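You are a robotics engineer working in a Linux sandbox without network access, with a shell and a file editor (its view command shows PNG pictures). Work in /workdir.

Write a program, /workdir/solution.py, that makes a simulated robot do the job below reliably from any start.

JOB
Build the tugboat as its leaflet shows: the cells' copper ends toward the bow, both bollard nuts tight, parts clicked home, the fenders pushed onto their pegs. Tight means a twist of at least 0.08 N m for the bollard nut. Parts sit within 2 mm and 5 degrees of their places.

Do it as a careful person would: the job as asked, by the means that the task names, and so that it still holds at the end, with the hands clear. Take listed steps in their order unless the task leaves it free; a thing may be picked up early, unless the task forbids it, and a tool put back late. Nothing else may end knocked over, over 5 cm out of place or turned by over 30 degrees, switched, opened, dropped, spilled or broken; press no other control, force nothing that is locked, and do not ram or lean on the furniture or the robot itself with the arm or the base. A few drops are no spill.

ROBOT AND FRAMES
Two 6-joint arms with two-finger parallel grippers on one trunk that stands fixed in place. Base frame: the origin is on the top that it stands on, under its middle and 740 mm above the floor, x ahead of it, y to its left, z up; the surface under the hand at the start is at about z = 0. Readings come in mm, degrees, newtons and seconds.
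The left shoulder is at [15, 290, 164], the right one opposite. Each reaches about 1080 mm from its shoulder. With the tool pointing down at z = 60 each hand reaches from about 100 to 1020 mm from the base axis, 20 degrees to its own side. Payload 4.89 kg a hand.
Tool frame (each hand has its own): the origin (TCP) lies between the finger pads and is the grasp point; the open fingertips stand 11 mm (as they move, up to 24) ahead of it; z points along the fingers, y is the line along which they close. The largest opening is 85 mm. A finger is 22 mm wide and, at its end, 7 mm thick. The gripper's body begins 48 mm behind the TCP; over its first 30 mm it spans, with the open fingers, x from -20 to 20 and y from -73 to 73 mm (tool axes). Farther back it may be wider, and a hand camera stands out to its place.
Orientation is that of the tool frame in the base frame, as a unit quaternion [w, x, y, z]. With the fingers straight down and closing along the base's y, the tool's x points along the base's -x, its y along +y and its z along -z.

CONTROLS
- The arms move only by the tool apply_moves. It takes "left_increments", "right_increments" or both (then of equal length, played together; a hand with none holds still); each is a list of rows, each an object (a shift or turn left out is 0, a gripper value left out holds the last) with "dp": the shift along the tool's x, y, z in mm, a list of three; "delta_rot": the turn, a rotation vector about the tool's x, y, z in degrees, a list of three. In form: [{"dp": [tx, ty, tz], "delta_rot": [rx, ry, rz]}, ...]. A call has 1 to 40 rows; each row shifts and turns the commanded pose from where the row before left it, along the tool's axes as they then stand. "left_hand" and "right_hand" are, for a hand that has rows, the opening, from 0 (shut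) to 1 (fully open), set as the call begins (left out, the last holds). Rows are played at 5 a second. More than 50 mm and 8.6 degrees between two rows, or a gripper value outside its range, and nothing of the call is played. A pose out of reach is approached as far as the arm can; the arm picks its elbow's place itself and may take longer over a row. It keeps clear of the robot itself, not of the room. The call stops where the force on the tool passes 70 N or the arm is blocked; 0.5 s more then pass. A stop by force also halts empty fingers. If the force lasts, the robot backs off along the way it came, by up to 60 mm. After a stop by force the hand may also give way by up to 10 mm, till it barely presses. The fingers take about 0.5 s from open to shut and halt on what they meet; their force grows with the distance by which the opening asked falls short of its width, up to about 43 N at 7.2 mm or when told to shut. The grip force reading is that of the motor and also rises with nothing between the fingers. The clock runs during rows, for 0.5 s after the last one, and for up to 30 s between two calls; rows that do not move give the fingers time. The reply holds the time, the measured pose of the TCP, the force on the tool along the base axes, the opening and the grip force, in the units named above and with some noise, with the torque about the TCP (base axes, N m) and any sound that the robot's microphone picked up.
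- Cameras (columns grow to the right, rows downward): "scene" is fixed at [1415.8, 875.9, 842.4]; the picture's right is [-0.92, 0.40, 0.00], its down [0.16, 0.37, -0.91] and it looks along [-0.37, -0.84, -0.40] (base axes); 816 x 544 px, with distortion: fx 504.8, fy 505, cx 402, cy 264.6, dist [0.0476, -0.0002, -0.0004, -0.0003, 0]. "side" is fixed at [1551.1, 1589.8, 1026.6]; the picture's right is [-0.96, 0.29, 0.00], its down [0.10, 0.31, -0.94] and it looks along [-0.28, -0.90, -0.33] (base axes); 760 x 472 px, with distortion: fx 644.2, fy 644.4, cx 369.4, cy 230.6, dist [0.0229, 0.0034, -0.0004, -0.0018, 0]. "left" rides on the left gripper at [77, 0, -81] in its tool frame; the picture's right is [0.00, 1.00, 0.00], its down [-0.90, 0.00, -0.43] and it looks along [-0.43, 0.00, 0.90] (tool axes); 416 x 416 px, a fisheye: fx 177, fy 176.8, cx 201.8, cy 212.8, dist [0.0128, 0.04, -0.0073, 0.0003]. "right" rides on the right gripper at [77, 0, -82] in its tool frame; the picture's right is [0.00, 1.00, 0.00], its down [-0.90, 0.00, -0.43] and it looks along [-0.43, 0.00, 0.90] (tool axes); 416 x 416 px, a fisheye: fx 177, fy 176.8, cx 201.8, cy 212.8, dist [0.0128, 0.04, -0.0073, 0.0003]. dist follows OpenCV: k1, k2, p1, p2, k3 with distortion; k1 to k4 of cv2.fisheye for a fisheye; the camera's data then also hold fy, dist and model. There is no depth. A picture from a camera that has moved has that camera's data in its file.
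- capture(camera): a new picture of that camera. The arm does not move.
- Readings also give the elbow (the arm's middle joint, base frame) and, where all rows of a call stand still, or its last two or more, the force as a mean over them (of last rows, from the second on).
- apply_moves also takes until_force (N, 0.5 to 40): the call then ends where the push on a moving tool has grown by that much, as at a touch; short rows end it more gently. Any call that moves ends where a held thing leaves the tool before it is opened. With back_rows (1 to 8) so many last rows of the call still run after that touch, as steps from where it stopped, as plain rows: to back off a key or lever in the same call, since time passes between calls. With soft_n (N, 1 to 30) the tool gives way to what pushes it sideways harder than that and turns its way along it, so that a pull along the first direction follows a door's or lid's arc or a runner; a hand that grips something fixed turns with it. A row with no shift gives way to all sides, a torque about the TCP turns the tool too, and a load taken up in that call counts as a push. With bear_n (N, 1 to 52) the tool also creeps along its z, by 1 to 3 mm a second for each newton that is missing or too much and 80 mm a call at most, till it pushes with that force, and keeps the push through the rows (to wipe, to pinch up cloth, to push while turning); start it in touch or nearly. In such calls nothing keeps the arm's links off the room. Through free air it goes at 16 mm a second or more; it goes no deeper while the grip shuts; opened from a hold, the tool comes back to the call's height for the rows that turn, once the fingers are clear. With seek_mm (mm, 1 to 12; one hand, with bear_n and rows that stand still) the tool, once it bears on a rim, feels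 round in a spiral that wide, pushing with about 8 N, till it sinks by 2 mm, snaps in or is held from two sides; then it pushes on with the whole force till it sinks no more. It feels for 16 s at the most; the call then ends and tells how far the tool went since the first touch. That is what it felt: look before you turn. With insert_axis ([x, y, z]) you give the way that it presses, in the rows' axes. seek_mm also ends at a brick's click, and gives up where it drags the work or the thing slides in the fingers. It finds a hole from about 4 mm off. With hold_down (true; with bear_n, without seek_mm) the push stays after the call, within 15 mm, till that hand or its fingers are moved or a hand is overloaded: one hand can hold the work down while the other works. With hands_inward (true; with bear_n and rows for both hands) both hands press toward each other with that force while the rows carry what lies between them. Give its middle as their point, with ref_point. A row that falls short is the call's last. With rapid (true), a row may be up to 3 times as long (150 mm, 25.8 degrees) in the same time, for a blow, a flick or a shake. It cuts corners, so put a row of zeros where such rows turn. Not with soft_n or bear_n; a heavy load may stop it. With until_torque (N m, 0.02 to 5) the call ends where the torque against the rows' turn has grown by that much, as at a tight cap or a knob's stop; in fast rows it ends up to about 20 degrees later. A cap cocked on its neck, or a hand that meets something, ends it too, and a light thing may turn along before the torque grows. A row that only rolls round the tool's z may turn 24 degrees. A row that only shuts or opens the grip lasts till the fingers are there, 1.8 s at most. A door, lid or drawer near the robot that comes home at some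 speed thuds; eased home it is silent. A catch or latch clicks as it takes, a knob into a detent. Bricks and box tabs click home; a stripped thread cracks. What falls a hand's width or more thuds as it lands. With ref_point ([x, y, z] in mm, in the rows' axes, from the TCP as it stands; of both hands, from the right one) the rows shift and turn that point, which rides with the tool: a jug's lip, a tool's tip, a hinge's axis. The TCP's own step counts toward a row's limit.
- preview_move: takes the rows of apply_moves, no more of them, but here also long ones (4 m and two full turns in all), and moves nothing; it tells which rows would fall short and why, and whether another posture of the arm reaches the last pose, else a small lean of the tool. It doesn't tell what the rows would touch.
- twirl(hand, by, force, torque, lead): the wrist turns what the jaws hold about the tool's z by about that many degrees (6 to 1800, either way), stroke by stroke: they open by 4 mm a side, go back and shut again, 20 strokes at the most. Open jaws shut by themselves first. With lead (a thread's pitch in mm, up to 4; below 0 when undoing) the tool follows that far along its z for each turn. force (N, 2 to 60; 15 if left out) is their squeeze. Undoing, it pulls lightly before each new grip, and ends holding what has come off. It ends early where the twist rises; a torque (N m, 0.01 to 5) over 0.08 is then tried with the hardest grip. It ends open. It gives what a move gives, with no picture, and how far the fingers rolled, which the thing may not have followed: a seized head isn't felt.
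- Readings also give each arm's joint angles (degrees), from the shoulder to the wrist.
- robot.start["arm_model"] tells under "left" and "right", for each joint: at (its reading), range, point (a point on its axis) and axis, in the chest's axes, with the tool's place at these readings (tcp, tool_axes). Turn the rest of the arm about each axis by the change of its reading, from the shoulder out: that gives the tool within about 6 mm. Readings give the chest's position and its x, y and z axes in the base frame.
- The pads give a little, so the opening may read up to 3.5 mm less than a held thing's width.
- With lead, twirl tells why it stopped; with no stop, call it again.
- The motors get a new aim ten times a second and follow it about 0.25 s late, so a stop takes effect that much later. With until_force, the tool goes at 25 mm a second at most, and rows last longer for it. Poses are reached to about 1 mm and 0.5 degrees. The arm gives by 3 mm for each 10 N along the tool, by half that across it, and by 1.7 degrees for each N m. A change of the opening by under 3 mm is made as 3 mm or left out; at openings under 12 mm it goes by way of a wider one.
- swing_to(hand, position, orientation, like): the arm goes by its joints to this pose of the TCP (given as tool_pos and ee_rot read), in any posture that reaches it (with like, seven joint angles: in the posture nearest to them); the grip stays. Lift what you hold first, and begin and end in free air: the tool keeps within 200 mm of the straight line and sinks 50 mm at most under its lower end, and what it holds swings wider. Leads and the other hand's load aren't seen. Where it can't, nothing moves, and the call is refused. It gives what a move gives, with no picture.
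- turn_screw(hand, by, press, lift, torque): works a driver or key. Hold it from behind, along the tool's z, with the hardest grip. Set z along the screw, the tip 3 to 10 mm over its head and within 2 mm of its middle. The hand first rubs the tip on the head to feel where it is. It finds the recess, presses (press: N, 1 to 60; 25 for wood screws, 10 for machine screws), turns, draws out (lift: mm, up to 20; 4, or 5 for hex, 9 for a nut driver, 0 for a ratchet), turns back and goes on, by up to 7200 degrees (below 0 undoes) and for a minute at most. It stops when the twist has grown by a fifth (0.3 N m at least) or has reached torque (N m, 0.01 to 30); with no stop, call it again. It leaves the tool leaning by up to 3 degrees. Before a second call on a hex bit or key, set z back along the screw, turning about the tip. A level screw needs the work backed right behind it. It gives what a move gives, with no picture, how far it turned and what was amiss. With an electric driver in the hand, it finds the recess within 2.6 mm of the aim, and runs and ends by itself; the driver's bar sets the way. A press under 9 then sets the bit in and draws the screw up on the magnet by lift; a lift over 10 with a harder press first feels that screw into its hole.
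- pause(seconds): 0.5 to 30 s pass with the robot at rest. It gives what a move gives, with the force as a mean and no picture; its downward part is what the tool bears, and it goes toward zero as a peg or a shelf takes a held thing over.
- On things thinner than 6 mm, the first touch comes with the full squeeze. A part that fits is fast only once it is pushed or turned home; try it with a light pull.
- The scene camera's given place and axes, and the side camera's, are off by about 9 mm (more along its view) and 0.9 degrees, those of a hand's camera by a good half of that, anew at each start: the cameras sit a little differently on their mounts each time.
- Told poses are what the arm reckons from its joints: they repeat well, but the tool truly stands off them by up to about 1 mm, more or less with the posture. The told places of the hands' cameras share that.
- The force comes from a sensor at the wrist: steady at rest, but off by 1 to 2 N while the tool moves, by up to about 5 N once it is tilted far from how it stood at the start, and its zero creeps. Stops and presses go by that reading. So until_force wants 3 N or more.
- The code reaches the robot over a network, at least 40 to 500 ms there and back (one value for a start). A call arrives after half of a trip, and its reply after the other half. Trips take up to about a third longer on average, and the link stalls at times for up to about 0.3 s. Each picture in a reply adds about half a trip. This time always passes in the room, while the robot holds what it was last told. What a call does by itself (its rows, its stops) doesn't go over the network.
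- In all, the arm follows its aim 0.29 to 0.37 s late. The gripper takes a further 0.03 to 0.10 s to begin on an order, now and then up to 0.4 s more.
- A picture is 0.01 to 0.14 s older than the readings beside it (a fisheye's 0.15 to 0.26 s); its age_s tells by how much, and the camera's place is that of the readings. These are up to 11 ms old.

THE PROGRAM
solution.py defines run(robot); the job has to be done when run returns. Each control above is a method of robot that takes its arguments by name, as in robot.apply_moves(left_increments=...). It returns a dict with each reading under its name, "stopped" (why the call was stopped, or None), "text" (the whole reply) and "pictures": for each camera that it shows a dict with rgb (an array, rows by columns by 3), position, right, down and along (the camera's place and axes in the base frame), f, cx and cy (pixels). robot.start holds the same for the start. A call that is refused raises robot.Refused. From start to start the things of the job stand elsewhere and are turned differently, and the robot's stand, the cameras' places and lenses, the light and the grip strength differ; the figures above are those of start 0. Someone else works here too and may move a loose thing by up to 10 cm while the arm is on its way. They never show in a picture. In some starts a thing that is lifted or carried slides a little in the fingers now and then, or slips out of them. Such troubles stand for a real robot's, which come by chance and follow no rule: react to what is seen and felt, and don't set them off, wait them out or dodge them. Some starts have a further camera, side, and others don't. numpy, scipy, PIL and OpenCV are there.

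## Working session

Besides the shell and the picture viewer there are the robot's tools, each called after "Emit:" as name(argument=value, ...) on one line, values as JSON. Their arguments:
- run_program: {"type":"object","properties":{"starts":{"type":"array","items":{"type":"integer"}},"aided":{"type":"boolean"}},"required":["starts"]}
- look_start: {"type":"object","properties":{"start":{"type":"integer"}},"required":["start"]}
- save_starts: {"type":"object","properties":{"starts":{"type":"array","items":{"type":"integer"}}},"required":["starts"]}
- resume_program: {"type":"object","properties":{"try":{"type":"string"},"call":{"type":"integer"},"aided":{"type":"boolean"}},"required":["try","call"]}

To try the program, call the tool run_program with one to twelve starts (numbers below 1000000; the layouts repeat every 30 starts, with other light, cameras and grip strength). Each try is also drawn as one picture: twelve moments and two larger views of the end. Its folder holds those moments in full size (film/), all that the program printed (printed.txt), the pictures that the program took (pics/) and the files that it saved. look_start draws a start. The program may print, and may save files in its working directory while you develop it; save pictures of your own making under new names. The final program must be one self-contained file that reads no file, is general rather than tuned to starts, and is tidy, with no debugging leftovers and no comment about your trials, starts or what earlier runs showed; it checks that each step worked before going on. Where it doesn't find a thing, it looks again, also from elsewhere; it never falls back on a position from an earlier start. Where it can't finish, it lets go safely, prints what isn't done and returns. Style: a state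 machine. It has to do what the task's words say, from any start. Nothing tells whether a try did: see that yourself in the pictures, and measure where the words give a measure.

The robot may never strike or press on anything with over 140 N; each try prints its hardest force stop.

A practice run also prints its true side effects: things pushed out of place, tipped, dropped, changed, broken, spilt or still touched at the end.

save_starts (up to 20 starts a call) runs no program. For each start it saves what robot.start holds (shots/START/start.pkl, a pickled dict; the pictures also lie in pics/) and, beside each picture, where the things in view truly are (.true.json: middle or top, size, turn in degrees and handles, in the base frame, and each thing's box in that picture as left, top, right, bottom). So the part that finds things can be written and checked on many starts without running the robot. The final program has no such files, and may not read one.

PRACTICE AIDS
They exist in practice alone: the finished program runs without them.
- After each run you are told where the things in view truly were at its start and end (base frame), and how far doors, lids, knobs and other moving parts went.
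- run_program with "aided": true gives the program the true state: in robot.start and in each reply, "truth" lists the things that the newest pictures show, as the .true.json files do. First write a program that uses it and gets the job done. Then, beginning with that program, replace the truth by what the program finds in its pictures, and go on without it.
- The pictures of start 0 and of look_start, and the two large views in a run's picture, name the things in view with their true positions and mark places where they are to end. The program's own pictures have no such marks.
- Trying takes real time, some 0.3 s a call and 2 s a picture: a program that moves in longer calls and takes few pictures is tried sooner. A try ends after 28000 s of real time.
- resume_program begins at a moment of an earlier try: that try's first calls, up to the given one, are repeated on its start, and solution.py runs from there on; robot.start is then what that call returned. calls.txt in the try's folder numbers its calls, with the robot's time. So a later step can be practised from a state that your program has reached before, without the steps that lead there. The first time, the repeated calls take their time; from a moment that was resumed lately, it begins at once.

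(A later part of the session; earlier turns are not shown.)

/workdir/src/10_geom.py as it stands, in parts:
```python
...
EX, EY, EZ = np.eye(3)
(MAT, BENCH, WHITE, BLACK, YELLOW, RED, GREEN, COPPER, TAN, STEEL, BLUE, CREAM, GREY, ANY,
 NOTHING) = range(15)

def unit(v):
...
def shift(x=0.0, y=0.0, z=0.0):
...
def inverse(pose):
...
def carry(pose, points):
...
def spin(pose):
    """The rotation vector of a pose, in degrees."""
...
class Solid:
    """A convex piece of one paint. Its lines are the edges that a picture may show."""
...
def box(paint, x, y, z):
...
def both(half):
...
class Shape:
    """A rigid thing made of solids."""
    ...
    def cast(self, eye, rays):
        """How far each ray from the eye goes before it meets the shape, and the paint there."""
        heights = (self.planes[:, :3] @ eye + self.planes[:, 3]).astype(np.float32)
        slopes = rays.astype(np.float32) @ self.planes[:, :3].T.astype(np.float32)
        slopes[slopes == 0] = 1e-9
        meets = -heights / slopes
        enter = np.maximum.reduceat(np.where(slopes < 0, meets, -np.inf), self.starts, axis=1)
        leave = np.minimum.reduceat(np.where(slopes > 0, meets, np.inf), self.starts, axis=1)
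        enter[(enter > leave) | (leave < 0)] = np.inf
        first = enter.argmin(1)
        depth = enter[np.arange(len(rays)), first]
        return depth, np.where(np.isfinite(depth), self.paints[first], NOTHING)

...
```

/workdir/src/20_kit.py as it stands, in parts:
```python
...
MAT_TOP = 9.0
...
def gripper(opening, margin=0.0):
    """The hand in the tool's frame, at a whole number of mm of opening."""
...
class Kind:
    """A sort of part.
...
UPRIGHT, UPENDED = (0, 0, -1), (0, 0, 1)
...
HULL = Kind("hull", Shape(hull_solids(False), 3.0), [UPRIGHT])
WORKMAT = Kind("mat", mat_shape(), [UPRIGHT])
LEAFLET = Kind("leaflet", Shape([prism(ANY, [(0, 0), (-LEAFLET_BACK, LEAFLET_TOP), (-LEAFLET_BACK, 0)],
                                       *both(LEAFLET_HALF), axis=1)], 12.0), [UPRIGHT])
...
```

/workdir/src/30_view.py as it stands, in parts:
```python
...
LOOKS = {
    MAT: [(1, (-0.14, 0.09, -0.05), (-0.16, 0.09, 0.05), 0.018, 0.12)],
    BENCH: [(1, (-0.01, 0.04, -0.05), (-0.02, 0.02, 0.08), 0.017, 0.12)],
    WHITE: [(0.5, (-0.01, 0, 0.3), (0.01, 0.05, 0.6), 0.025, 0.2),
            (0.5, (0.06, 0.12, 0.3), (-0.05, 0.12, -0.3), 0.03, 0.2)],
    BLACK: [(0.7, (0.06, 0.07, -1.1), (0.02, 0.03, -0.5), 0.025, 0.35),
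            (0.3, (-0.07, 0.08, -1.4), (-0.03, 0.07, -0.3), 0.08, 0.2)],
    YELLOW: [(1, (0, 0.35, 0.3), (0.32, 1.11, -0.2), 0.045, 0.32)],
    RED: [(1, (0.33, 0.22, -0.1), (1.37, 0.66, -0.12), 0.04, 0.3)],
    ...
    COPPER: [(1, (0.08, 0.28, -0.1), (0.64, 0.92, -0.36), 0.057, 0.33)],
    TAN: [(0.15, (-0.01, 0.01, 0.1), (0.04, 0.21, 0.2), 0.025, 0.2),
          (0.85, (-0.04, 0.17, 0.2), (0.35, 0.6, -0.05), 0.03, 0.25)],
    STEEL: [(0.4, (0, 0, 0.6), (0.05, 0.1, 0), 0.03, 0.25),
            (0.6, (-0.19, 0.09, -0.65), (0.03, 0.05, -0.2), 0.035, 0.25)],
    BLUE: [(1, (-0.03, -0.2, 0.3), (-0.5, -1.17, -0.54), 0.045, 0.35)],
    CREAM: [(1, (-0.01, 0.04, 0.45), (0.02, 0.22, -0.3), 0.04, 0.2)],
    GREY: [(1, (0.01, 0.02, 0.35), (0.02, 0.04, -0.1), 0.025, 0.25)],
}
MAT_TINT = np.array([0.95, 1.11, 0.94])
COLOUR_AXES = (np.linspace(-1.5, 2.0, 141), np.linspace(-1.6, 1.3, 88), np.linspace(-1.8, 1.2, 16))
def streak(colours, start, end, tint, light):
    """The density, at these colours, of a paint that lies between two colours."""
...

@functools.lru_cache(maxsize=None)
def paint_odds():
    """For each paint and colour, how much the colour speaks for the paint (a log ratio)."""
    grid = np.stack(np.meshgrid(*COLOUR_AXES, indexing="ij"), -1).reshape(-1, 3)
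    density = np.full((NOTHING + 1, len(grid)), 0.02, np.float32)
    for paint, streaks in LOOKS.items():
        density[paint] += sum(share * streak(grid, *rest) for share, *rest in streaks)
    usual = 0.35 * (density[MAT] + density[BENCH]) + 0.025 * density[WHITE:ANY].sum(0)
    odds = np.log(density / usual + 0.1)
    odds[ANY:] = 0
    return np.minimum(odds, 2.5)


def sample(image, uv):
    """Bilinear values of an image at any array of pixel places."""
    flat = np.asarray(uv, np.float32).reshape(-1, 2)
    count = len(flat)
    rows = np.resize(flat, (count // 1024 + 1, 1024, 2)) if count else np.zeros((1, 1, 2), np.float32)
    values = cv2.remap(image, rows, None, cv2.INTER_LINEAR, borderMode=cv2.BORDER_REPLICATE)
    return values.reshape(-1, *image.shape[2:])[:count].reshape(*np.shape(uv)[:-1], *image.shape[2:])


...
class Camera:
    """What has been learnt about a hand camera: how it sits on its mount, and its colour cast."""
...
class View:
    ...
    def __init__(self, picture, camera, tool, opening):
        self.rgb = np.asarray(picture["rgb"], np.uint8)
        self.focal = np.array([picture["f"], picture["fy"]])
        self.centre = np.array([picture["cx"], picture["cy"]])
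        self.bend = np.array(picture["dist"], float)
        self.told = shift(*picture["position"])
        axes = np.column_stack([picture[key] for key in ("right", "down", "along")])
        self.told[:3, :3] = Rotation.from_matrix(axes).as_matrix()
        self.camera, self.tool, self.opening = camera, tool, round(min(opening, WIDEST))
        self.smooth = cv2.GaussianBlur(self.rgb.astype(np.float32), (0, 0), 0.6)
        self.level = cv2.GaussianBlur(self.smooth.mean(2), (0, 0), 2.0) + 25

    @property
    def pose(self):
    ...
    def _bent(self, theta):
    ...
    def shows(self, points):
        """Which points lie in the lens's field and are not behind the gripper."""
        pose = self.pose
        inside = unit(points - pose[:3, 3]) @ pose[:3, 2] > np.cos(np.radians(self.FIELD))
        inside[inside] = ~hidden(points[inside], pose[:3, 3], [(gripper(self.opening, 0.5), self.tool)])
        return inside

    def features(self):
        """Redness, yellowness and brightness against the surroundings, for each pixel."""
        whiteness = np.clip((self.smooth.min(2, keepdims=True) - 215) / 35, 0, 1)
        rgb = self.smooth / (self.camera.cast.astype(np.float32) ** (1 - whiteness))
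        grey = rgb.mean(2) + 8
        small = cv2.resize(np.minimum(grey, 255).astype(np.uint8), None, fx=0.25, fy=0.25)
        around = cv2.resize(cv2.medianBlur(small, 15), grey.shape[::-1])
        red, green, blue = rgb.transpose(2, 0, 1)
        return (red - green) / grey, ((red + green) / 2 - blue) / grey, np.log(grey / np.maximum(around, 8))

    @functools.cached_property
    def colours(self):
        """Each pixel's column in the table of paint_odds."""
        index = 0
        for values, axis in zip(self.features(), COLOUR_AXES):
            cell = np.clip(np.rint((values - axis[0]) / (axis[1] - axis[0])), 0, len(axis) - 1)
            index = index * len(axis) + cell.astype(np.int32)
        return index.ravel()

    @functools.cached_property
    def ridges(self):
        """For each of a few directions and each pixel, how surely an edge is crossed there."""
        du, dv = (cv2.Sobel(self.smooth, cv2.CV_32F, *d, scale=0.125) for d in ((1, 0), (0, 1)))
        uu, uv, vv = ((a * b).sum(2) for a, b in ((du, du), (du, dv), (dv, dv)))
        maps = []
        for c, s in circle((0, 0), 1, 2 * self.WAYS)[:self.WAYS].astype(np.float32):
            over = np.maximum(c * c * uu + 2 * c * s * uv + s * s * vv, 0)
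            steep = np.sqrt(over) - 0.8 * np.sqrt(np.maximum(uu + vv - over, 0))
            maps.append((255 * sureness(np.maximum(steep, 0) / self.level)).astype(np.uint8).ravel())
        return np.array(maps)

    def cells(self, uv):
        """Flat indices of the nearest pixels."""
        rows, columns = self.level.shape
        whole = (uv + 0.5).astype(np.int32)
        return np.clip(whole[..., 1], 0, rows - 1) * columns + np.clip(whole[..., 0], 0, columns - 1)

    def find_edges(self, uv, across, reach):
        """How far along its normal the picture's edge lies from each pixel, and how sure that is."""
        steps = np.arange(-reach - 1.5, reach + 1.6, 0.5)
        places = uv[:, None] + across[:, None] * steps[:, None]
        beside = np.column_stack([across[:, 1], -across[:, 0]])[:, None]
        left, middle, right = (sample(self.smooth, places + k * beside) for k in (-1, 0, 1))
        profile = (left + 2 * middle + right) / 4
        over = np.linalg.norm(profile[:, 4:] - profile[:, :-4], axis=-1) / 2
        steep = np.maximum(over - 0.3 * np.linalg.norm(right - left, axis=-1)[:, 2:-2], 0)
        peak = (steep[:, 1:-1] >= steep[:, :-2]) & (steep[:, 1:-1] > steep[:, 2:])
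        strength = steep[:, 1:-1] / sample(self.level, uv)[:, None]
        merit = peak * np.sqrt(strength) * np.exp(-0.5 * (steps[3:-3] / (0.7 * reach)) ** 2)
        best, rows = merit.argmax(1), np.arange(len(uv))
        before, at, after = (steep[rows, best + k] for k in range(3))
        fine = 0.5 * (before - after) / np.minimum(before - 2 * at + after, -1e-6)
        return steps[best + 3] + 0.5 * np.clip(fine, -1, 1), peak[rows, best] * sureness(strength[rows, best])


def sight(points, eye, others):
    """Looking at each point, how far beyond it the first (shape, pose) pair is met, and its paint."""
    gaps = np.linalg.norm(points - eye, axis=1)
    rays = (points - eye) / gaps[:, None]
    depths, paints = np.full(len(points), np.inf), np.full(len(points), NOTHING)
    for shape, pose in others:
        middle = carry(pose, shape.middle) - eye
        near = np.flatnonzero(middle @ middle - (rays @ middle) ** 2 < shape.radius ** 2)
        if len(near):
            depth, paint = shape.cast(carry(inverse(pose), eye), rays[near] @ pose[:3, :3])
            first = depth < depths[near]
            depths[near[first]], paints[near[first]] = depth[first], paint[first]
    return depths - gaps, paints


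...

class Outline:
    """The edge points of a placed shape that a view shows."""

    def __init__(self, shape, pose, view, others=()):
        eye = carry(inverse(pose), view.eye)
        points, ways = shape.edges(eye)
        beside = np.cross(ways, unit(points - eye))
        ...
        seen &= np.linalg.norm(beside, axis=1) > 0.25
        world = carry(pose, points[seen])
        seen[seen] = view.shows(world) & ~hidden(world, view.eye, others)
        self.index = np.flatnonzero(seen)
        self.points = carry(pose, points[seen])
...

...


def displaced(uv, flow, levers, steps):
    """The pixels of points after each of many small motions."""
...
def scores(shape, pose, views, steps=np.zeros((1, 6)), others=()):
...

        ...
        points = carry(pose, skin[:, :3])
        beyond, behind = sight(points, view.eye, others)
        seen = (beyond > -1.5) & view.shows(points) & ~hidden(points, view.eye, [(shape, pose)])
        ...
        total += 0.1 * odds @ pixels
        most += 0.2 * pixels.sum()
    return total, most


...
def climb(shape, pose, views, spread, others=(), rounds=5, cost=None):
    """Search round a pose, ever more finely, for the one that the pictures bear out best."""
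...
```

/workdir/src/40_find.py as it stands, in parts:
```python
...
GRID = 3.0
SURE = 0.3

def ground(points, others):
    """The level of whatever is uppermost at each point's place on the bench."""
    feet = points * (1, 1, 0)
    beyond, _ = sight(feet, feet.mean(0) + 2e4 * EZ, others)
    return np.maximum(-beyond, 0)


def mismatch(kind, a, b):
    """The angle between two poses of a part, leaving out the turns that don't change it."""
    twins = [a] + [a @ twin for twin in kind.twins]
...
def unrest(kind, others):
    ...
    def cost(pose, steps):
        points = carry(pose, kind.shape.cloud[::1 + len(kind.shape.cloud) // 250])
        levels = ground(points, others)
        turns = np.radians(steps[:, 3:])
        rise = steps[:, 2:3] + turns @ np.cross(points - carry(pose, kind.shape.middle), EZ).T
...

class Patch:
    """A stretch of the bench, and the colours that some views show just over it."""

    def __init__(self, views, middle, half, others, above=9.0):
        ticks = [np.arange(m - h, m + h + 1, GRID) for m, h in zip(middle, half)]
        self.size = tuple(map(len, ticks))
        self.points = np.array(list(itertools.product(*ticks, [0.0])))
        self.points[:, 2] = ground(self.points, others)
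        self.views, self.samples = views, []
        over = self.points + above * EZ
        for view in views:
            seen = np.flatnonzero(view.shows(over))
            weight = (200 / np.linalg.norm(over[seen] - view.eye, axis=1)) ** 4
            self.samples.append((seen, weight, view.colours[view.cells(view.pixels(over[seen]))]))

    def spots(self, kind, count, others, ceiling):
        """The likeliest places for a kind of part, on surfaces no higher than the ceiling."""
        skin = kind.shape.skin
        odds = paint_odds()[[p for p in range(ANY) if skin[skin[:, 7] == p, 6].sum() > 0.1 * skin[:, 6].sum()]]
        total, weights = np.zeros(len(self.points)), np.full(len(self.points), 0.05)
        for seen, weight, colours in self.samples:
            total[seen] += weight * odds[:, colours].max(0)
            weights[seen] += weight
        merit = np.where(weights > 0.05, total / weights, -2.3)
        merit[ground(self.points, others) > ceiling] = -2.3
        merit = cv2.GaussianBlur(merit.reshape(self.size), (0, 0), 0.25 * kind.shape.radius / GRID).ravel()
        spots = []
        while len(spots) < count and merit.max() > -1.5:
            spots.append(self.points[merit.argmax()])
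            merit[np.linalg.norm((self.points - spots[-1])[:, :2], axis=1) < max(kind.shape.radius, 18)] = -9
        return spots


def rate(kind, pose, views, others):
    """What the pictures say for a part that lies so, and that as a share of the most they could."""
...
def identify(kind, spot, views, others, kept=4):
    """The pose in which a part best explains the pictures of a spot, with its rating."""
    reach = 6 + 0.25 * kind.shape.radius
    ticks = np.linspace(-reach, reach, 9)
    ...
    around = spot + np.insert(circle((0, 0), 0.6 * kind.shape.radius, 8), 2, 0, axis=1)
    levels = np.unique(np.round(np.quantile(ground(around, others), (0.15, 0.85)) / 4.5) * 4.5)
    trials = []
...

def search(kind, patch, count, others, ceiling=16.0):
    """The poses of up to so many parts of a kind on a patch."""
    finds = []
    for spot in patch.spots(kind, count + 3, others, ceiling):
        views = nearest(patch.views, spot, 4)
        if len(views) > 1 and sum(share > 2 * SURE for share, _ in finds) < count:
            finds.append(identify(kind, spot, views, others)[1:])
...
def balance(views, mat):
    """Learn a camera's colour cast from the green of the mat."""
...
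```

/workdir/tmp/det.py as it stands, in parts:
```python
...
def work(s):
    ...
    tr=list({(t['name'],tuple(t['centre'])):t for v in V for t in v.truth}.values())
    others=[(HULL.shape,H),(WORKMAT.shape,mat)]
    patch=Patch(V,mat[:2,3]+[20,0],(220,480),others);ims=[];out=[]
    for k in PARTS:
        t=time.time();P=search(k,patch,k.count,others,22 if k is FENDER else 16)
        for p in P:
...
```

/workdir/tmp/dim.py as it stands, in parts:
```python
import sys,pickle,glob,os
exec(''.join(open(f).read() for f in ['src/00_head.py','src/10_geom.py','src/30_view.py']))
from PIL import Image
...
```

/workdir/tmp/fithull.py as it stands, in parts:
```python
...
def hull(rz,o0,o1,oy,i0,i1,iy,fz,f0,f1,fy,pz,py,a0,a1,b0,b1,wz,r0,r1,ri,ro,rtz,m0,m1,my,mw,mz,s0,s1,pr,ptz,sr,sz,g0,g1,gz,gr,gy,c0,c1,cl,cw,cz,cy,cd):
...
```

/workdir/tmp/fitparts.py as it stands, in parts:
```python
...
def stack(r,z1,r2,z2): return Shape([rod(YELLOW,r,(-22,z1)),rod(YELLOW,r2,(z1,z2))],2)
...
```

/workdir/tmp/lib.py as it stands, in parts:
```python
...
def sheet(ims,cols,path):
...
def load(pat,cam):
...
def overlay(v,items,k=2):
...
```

View /workdir/tmp/a.png

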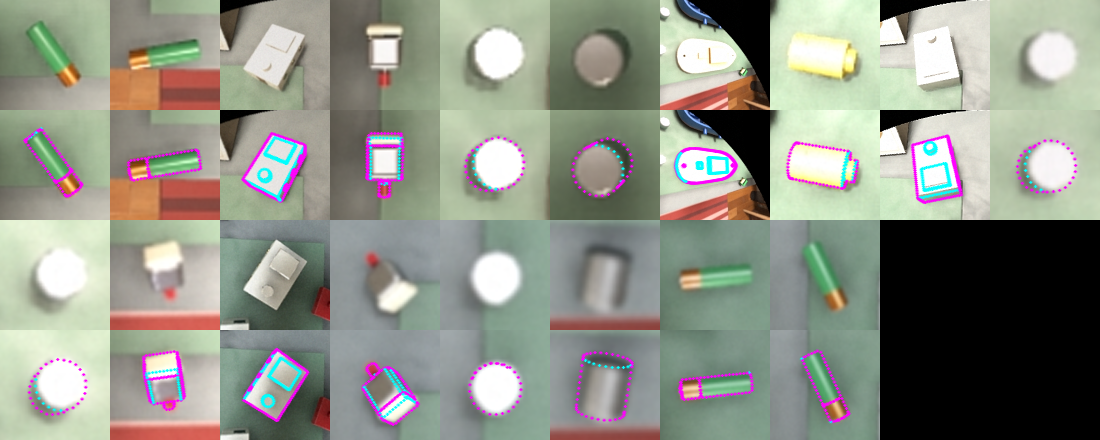

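```bash
cd /workdir && python - <<'E'
s=open('src/10_geom.py').read()
s=s.replace('''(MAT, BENCH, WHITE, BLACK, YELLOW, RED, GREEN, COPPER, TAN, STEEL, BLUE, CREAM, GREY, ANY,
 NOTHING) = range(15)''','''(MAT, BENCH, WHITE, BLACK, YELLOW, RED, GREEN, COPPER, TAN, STEEL, BLUE, CREAM, GREY, WOOD, ANY,
 NOTHING) = range(16)''')
s=s.replace('''        heights = (self.planes[:, :3] @ eye + self.planes[:, 3]).astype(np.float32)
''','''        if len(rays) > 1 and len(rays) * len(self.planes) > 3e5:
            halves = [self.cast(eye, half) for half in np.array_split(rays, 2)]
            return tuple(np.concatenate(pair) for pair in zip(*halves))
        heights = (self.planes[:, :3] @ eye + self.planes[:, 3]).astype(np.float32)
''')
open('src/10_geom.py','w').write(s)

s=open('src/20_kit.py').read()
s=s.replace('''WORKMAT = Kind(''','''BENCHTOP = Kind("bench", Shape([
    Solid(BENCH, box(BENCH, (-700, 0), both(600), (-2, 0)).corners, [np.array([(0, -600, 0), (0, 600, 0)])]),
    Solid(WOOD, box(WOOD, (0, 200), both(600), (-2, -0.5)).corners)], 12.0), [UPRIGHT])
WORKMAT = Kind(''')
open('src/20_kit.py','w').write(s)

s=open('src/30_view.py').read()
s=s.replace('''    YELLOW: [(1, (0, 0.35, 0.3), (0.32, 1.11, -0.2), 0.045, 0.32)],''','''    YELLOW: [(0.8, (0, 0.35, 0.3), (0.32, 1.11, -0.2), 0.045, 0.32),
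             (0.2, (-0.02, 0.08, 0.6), (0, 0.35, 0.3), 0.04, 0.3)],''')
s=s.replace('''    TAN: [(0.15, (-0.01, 0.01, 0.1), (0.04, 0.21, 0.2), 0.025, 0.2),
          (0.85, (-0.04''','''    TAN: [(0.3, (0, 0, 0.55), (0, 0.2, 0.25), 0.03, 0.2),
          (0.7, (-0.04''')
s=s.replace('''(0.5, (-0.01, 0, 0.3), (0.01, 0.05, 0.6), 0.025, 0.2)''','''(0.5, (0, 0.05, 0.2), (0, 0, 0.9), 0.025, 0.2)''')
s=s.replace('''STEEL: [(0.4, (0, 0, 0.6),''','''STEEL: [(0.4, (0, 0, 0.9),''')
s=s.replace('''CREAM: [(1, (-0.01, 0.04, 0.45)''','''CREAM: [(1, (-0.01, 0.04, 0.7)''')
s=s.replace('''    GREY: [(1, (0.01, 0.02, 0.35), (0.02, 0.04, -0.1), 0.025, 0.25)],
''','''    GREY: [(1, (0.01, 0.02, 0.6), (0.02, 0.04, -0.2), 0.025, 0.25)],
    WOOD: [(1, (0.2, 0.2, 0.1), (0.9, 0.7, -0.2), 0.15, 0.35)],
''')
a=s.index('@functools.lru_cache(maxsize=None)\ndef paint_odds');b=s.index('def sample(')
s=s[:a]+'''@functools.lru_cache(maxsize=None)
def densities():
    """For each paint, how common each colour is on it."""
    grid = np.stack(np.meshgrid(*COLOUR_AXES, indexing="ij"), -1).reshape(-1, 3)
    table = np.full((NOTHING + 1, len(grid)), 0.02, np.float32)
    for paint, streaks in LOOKS.items():
        table[paint] += sum(share * streak(grid, *rest) for share, *rest in streaks)
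    table[ANY], table[NOTHING] = table[WHITE:ANY].max(0), table[:ANY].mean(0)
    return table


'''+s[b:]
s=s.replace('''        self.level = cv2.GaussianBlur(self.smooth.mean(2), (0, 0), 2.0) + 25
''','''        self.level = cv2.GaussianBlur(self.smooth.mean(2), (0, 0), 2.0) + 25
        self.layers, self.drawn = {}, None
''')
s=s.replace('''        around = cv2.resize(cv2.medianBlur(small, 15), grey.shape[::-1])
        red, green, blue = rgb.transpose(2, 0, 1)
        return (red - green) / grey, ((red + green) / 2 - blue) / grey, np.log(grey / np.maximum(around, 8))
''','''        around = cv2.resize(cv2.medianBlur(small, 21), grey.shape[::-1])
        brightness = np.log(grey / np.maximum(around, 8)) + 0.35 * whiteness[..., 0] ** 2
        red, green, blue = rgb.transpose(2, 0, 1)
        return (red - green) / grey, ((red + green) / 2 - blue) / grey, brightness
''')
s=s.replace('''table of paint_odds."""''','''table of densities."""''')
s=s.replace('''    def cells(self, uv):''','''    @functools.cached_property
    def rays(self):
        """The directions, in the camera's frame, of every other pixel of every other row."""
        v, u = np.mgrid[:self.level.shape[0]:2, :self.level.shape[1]:2] + 0.5
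        flat = (np.column_stack([u.ravel(), v.ravel()]) - self.centre) / self.focal
        thetas = np.linspace(0, 1.5, 100)
        theta = np.interp(np.linalg.norm(flat, axis=1), self._bent(thetas), thetas)[:, None]
        return np.hstack([unit(flat) * np.sin(theta), np.cos(theta)]).astype(np.float32)

    def backdrop(self, others):
        """For each pixel, how far off the known (shape, pose) pairs are, and their paint."""
        keys = [(shape, (inverse(pose) @ self.pose).tobytes()) for shape, pose in others]
        if self.drawn is None or self.drawn[0] != keys:
            depths, paints = np.full(len(self.rays), np.inf, np.float32), np.full(len(self.rays), NOTHING, np.uint8)
            for key, (shape, pose) in zip(keys, others):
                if key not in self.layers:
                    depth, paint = sight(np.zeros(3), self.rays, [(shape, inverse(self.pose) @ pose)])
                    met = np.flatnonzero(np.isfinite(depth)).astype(np.int32)
                    self.layers[key] = met, depth[met].astype(np.float32), paint[met].astype(np.uint8)
                met, depth, paint = self.layers[key]
                first = depth < depths[met]
                depths[met[first]], paints[met[first]] = depth[first], paint[first]
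            rows, columns = self.level.shape
            self.drawn = keys, *(a.reshape(rows // 2, columns // 2).repeat(2, 0).repeat(2, 1).ravel()
                                 for a in (depths, paints))
        return self.drawn[1:]

    def sees(self, points, others):
        """Which points are shown and not behind any of the known things."""
        depths = self.backdrop(others)[0][self.cells(self.pixels(points))]
        return self.shows(points) & (depths > np.linalg.norm(points - self.eye, axis=1) - 4)

    def odds(self, paints, cells, others):
        """How much the pixels speak for these paints rather than for what is known to be there."""
        table, colours = densities(), self.colours[cells]
        otherwise = 0.7 * table[self.backdrop(others)[1][cells], colours] + 0.3 * table[NOTHING, colours]
        return np.log(np.minimum(table[paints, colours] / otherwise, 12) + 0.1)

    def cells(self, uv):''')
a=s.index('def sight(');b=s.index('class Outline')
s=s[:a]+'''def sight(eye, rays, others):
    """How far each ray goes before it meets one of some (shape, pose) pairs, and the paint there."""
    depths, paints = np.full(len(rays), np.inf), np.full(len(rays), NOTHING)
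    for shape, pose in others:
        middle = carry(pose, shape.middle) - eye
        near = np.flatnonzero(middle @ middle - np.maximum(rays @ middle, 0) ** 2 < shape.radius ** 2)
        if len(near):
            depth, paint = shape.cast(carry(inverse(pose), eye), rays[near] @ pose[:3, :3])
            first = depth < depths[near]
            depths[near[first]], paints[near[first]] = depth[first], paint[first]
    return depths, paints


def hidden(points, eye, shape, pose):
    return sight(eye, unit(points - eye), [(shape, pose)])[0] < np.linalg.norm(points - eye, axis=1) - 1.5


'''+s[b:]
s=s.replace("~hidden(points[inside], pose[:3, 3], [(gripper(self.opening, 0.5), self.tool)])","~hidden(points[inside], pose[:3, 3], gripper(self.opening, 0.5), self.tool)")
s=s.replace('''        world = carry(pose, points[seen])
        seen[seen] = view.shows(world) & ~hidden(world, view.eye, others)
''','''        seen[seen] = view.sees(carry(pose, points[seen]), others)
''')
a=s.index('        beyond, behind = sight(');b=s.index('        most += 0.2 * pixels.sum()')
s=s[:a]+'''        seen = view.sees(points, others) & ~hidden(points, view.eye, shape, pose) & (skin[:, 7] != ANY)
        skin, points = skin[seen], points[seen]
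        uv, flow = view.flow(points)
        normals = skin[:, 3:6] @ pose[:3, :3].T
        pixels = np.abs((np.cross(flow[:, 0], flow[:, 1]) * normals).sum(1)) * skin[:, 6] * thinning
        cells = view.cells(displaced(uv, flow, points - about, steps))
        total += 0.1 * view.odds(skin[:, 7].astype(int), cells, others) @ pixels
'''+s[b:]
open('src/30_view.py','w').write(s)

s=open('src/40_find.py').read()
a=s.index('def ground(');b=s.index('def mismatch')
s=s[:a]+'''def ground(points, others):
    """The level and the paint of whatever is uppermost at each point's place on the bench."""
    eye = np.append(points[:, :2].mean(0), 2e4)
    rays = unit(points * (1, 1, 0) - eye)
    depths, paints = sight(eye, rays, others)
    return np.maximum(eye[2] + depths * rays[:, 2], 0), paints


'''+s[b:]
s=s.replace("levels = ground(points, others)\n","levels, _ = ground(points, others)\n").replace("ground(around, others),","ground(around, others)[0],")
a=s.index('class Patch');b=s.index('def rate(')
s=s[:a]+'''class Patch:
    """A stretch of the bench, and the pixels at which some views show it."""

    def __init__(self, views, middle, half, others, ceiling=22.0):
        ticks = [np.arange(m - h, m + h + 1, GRID) for m, h in zip(middle, half)]
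        self.size = tuple(map(len, ticks))
        self.points = np.array(list(itertools.product(*ticks, [0.0])))
        self.points[:, 2], paints = ground(self.points, others)
        self.open = (self.points[:, 2] < ceiling) & (paints != WOOD)
        self.views, self.samples = views, []
        over = self.points + 9 * EZ
        for view in views:
            seen = np.flatnonzero(view.sees(over, others) & self.open)
            weight = (200 / np.linalg.norm(over[seen] - view.eye, axis=1)) ** 4
            self.samples.append((seen, weight, view.cells(view.pixels(over[seen]))))

    def spots(self, kind, count, others):
        """The likeliest places for a kind of part."""
        areas = np.bincount(kind.shape.skin[:, 7].astype(int), kind.shape.skin[:, 6])[:ANY]
        paints = np.flatnonzero(areas > 0.1 * areas.sum())[:, None]
        total, weights = np.full(len(self.points), -0.05), np.full(len(self.points), 0.05)
        for view, (seen, weight, cells) in zip(self.views, self.samples):
            total[seen] += weight * np.maximum(view.odds(paints, cells, others).max(0), -1)
            weights[seen] += weight
        merit = (total / weights).reshape(self.size)
        merit = cv2.GaussianBlur(merit, (0, 0), 0.33 * kind.shape.radius / GRID).ravel()
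        spots = []
        while len(spots) < count and merit.max() > -0.8:
            spots.append(self.points[merit.argmax()])
            merit[np.linalg.norm((self.points - spots[-1])[:, :2], axis=1) < max(kind.shape.radius, 18)] = -9
        return spots


'''+s[b:]
s=s.replace("reach = 6 + 0.25 * kind.shape.radius","reach = 6 + 0.3 * min(kind.shape.radius, 50)")
s=s.replace("def search(kind, patch, count, others, ceiling=16.0):","def search(kind, patch, count, others):").replace("patch.spots(kind, count + 3, others, ceiling)","patch.spots(kind, count + 4, others)")
s=s.replace("sum(share > 2 * SURE for share, _ in finds)","sum(share > 2.2 * SURE for share, _ in finds)")
s+='''

def find_fixtures(hull, views):
    """The poses of the bench's front edge, the mat and the leaflet, sought round the hull."""
    others = [(HULL.shape, hull)]
    x, y = hull[:2, 3]
    for kind, pose, spread in ((WORKMAT, shift(x + 62, y, MAT_TOP), (20, 20, 0, 0, 0, 2)),
                               (BENCHTOP, shift(x + 260, y), (40, 0, 0, 0, 0, 2)),
                               (LEAFLET, shift(x - 170, y), (25, 50, 0, 0, 0, 5))):
        for rough in (1, 0.5):
            pose = climb(kind.shape, pose, views, rough * np.array(spread), others)
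        others.append((kind.shape, pose))
    return others
'''
open('src/40_find.py','w').write(s)
E
sed -i 's/LEAFLET = Kind("leaflet", Shape(\[prism(ANY,/LEAFLET = Kind("leaflet", Shape([prism(WHITE,/' src/20_kit.py
cat > tmp/a.py <<'E'
exec(open('tmp/lib.py').read())
M=pickle.load(open('tmp/mounts2.pkl','rb'))
ims=[];F={}
for s in (1,6,7,9,15,17):
    V=[];H=M[s,'l'][1];mat=shift(H[0,3]+62,H[1,3],9);t=time.time()
    for h in 'lr':
        v=load(f'runs/005_start{s}/[cs]{h}*.pkl',Camera(M[s,h][0]));balance(v,mat);V+=v
    W=[V[i] for i in (2,6,7,9,15,19,20,22)]
    o=find_fixtures(H,W);F[s]=o[1:]
    print(s,[(p[:2,3]-H[:2,3]*(i==0),spin(p)[2].round(1)) for i,(_,p) in enumerate(o[1:])],H[:2,3],time.time()-t)
    ims+=[overlay(V[i],o[1:],1) for i in (2,15)]
sheet(ims,4,'tmp/a.png');pickle.dump({s:[p for _,p in o] for s,o in F.items()},open('tmp/fix.pkl','wb'))
E
python tmp/a.py
```

```text
1 [(array([62.12, -1.73]), np.float64(-0.0)), (array([ 720.22, -109.78]), np.float64(-0.1)), (array([ 314.77, -139.58]), np.float64(-7.4))] [ 457.64 -109.48] 2.536761999130249
6 [(array([62.48, -0.79]), np.float64(-0.4)), (array([ 719.39, -111.73]), np.float64(-0.3)), (array([ 331.82, -107.63]), np.float64(2.8))] [ 458.72 -110.38] 2.383347988128662
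7 [(array([62.13, -0.6 ]), np.float64(0.1)), (array([720.22,  39.07]), np.float64(-0.3)), (array([275.74,  -7.23]), np.float64(7.6))] [457.44  40.51] 2.4344334602355957
9 [(array([62.69, -1.07]), np.float64(-0.2)), (array([ 717.05, -107.74]), np.float64(0.6)), (array([280.41,  -9.52]), np.float64(1.0))] [ 457.94 -110.15] 2.472808599472046
15 [(array([63.54, -1.59]), np.float64(0.0)), (array([669.39, -60.4 ]), np.float64(0.0)), (array([ 269.48, -106.87]), np.float64(0.4))] [408.22 -60.45] 2.4971184730529785
17 [(array([62.95, -1.33]), np.float64(0.1)), (array([720.67,  -9.65]), np.float64(0.0)), (array([309.41, -27.58]), np.float64(3.4))] [457.35  -9.66] 2.5648341178894043
```

View /workdir/tmp/a.png

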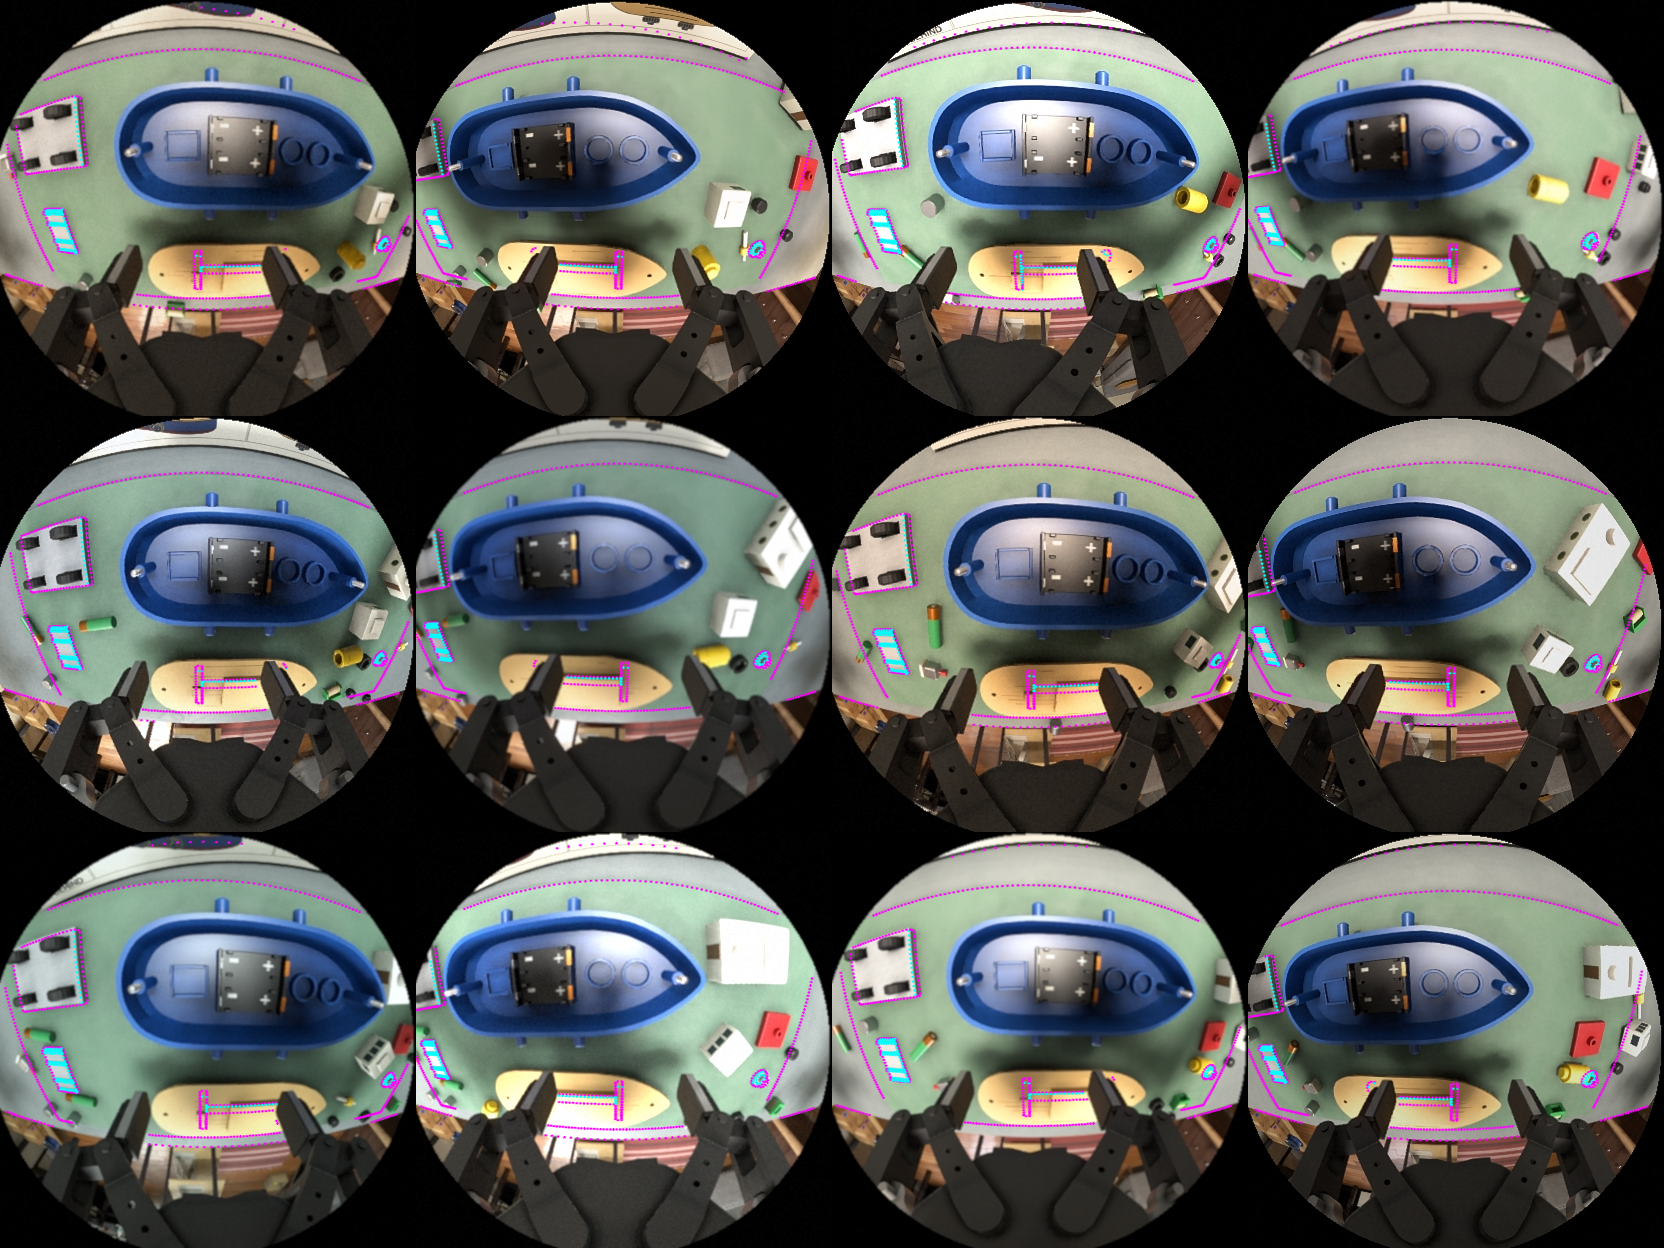

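```bash
cd /workdir && python - <<'E'
s=open('tmp/det.py').read()
s=s.replace("others=[(HULL.shape,H),(WORKMAT.shape,mat)]","others=[(HULL.shape,H)]+list(zip((WORKMAT.shape,BENCHTOP.shape,LEAFLET.shape),pickle.load(open('tmp/fix.pkl','rb'))[s]))")
s=s.replace(",22 if k is FENDER else 16","").replace("mat[:2,3]+[20,0],(220,480)","mat[:2,3]+[10,0],(200,480)")
open('tmp/det.py','w').write(s)
E
OMP_NUM_THREADS=1 OPENBLAS_NUM_THREADS=1 python tmp/det.py
```

```text
6 37 deck 0.54 e1; cabin 0.74 e2; wheelh 0.81 e1; roof 0.62; smokes 0.60 e1; fender 0.72 e2; fender 0.72 e1; fender 0.70 e1; fender 0.66 e1; cell 0.69 e1; cell 0.64 e3; winch 0.70 e1; MISSING mast; MISSING motor; stack  0.71; nut 0.73 e1; nut 0.64 e1; slug 0.54 e1; slug 0.50 e1
1 39 deck 1.07 e2; cabin 0.63 e350; wheelh 0.79 e1; roof 0.85; smokes 0.80 e1; fender 0.74 e1; fender 0.74 e1; fender 0.73 e1; fender 0.72 e1; cell 0.77 e2; cell 0.72 e1; winch 0.60 e1; MISSING mast; MISSING motor; stack  0.65; nut 0.58 e1; nut 0.58 e1; MISSING slug
7 25 deck 1.13 e1; cabin 1.01 e0; wheelh 0.87 e1; roof 1.01; smokes 0.99 e0; fender 0.65 e1; fender 0.64 e1; fender 0.61 e2; fender 0.58 e1; cell 0.75 e1; cell 0.69 e1; winch 0.74 e1; mast 0.80; motor 0.50 e2; stack  0.58; nut 0.79 e2; nut 0.64 e1; slug 0.75 e1; slug 0.60 e1
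9 25 deck 1.09 e2; cabin 0.90 e0; wheelh 0.77 e1; roof 0.78; smokes 0.94 e0; fender 0.78 e0; fender 0.77 e0; fender 0.76 e1; fender 0.73 e1; cell 0.86 e1; cell 0.83 e1; winch 0.69 e1; mast 0.69; motor 0.50 e1; stack  0.65; nut 0.68 e1; nut 0.51 e1; slug 0.41 e2; slug 0.35 e1
15 31 deck 0.93 e2; cabin 0.93 e1; wheelh 0.87 e1; roof 0.99; smokes 0.78 e1; fender 0.71 e3; fender 0.67 e495; fender 0.65 e2; fender 0.64 e1; cell 0.74 e1; cell 0.72 e1; winch 0.54 e2; mast 0.70; motor 0.53 e1; stack  0.60; nut 0.60 e2; nut 0.57 e1; slug 0.61 e1; slug 0.60 e1
17 31 deck 1.07 e2; cabin 0.91 e0; wheelh 0.73 e1; roof 0.96; smokes 0.89 e0; fender 0.75 e1; fender 0.74 e1; fender 0.71 e1; fender 0.68 e2; cell 0.81 e1; cell 0.79 e1; winch 0.61 e1; mast 0.62; motor 0.47 e1; stack  0.63; nut 0.57 e0; nut 0.54 e0; slug 0.64 e1; slug 0.57 e1
```

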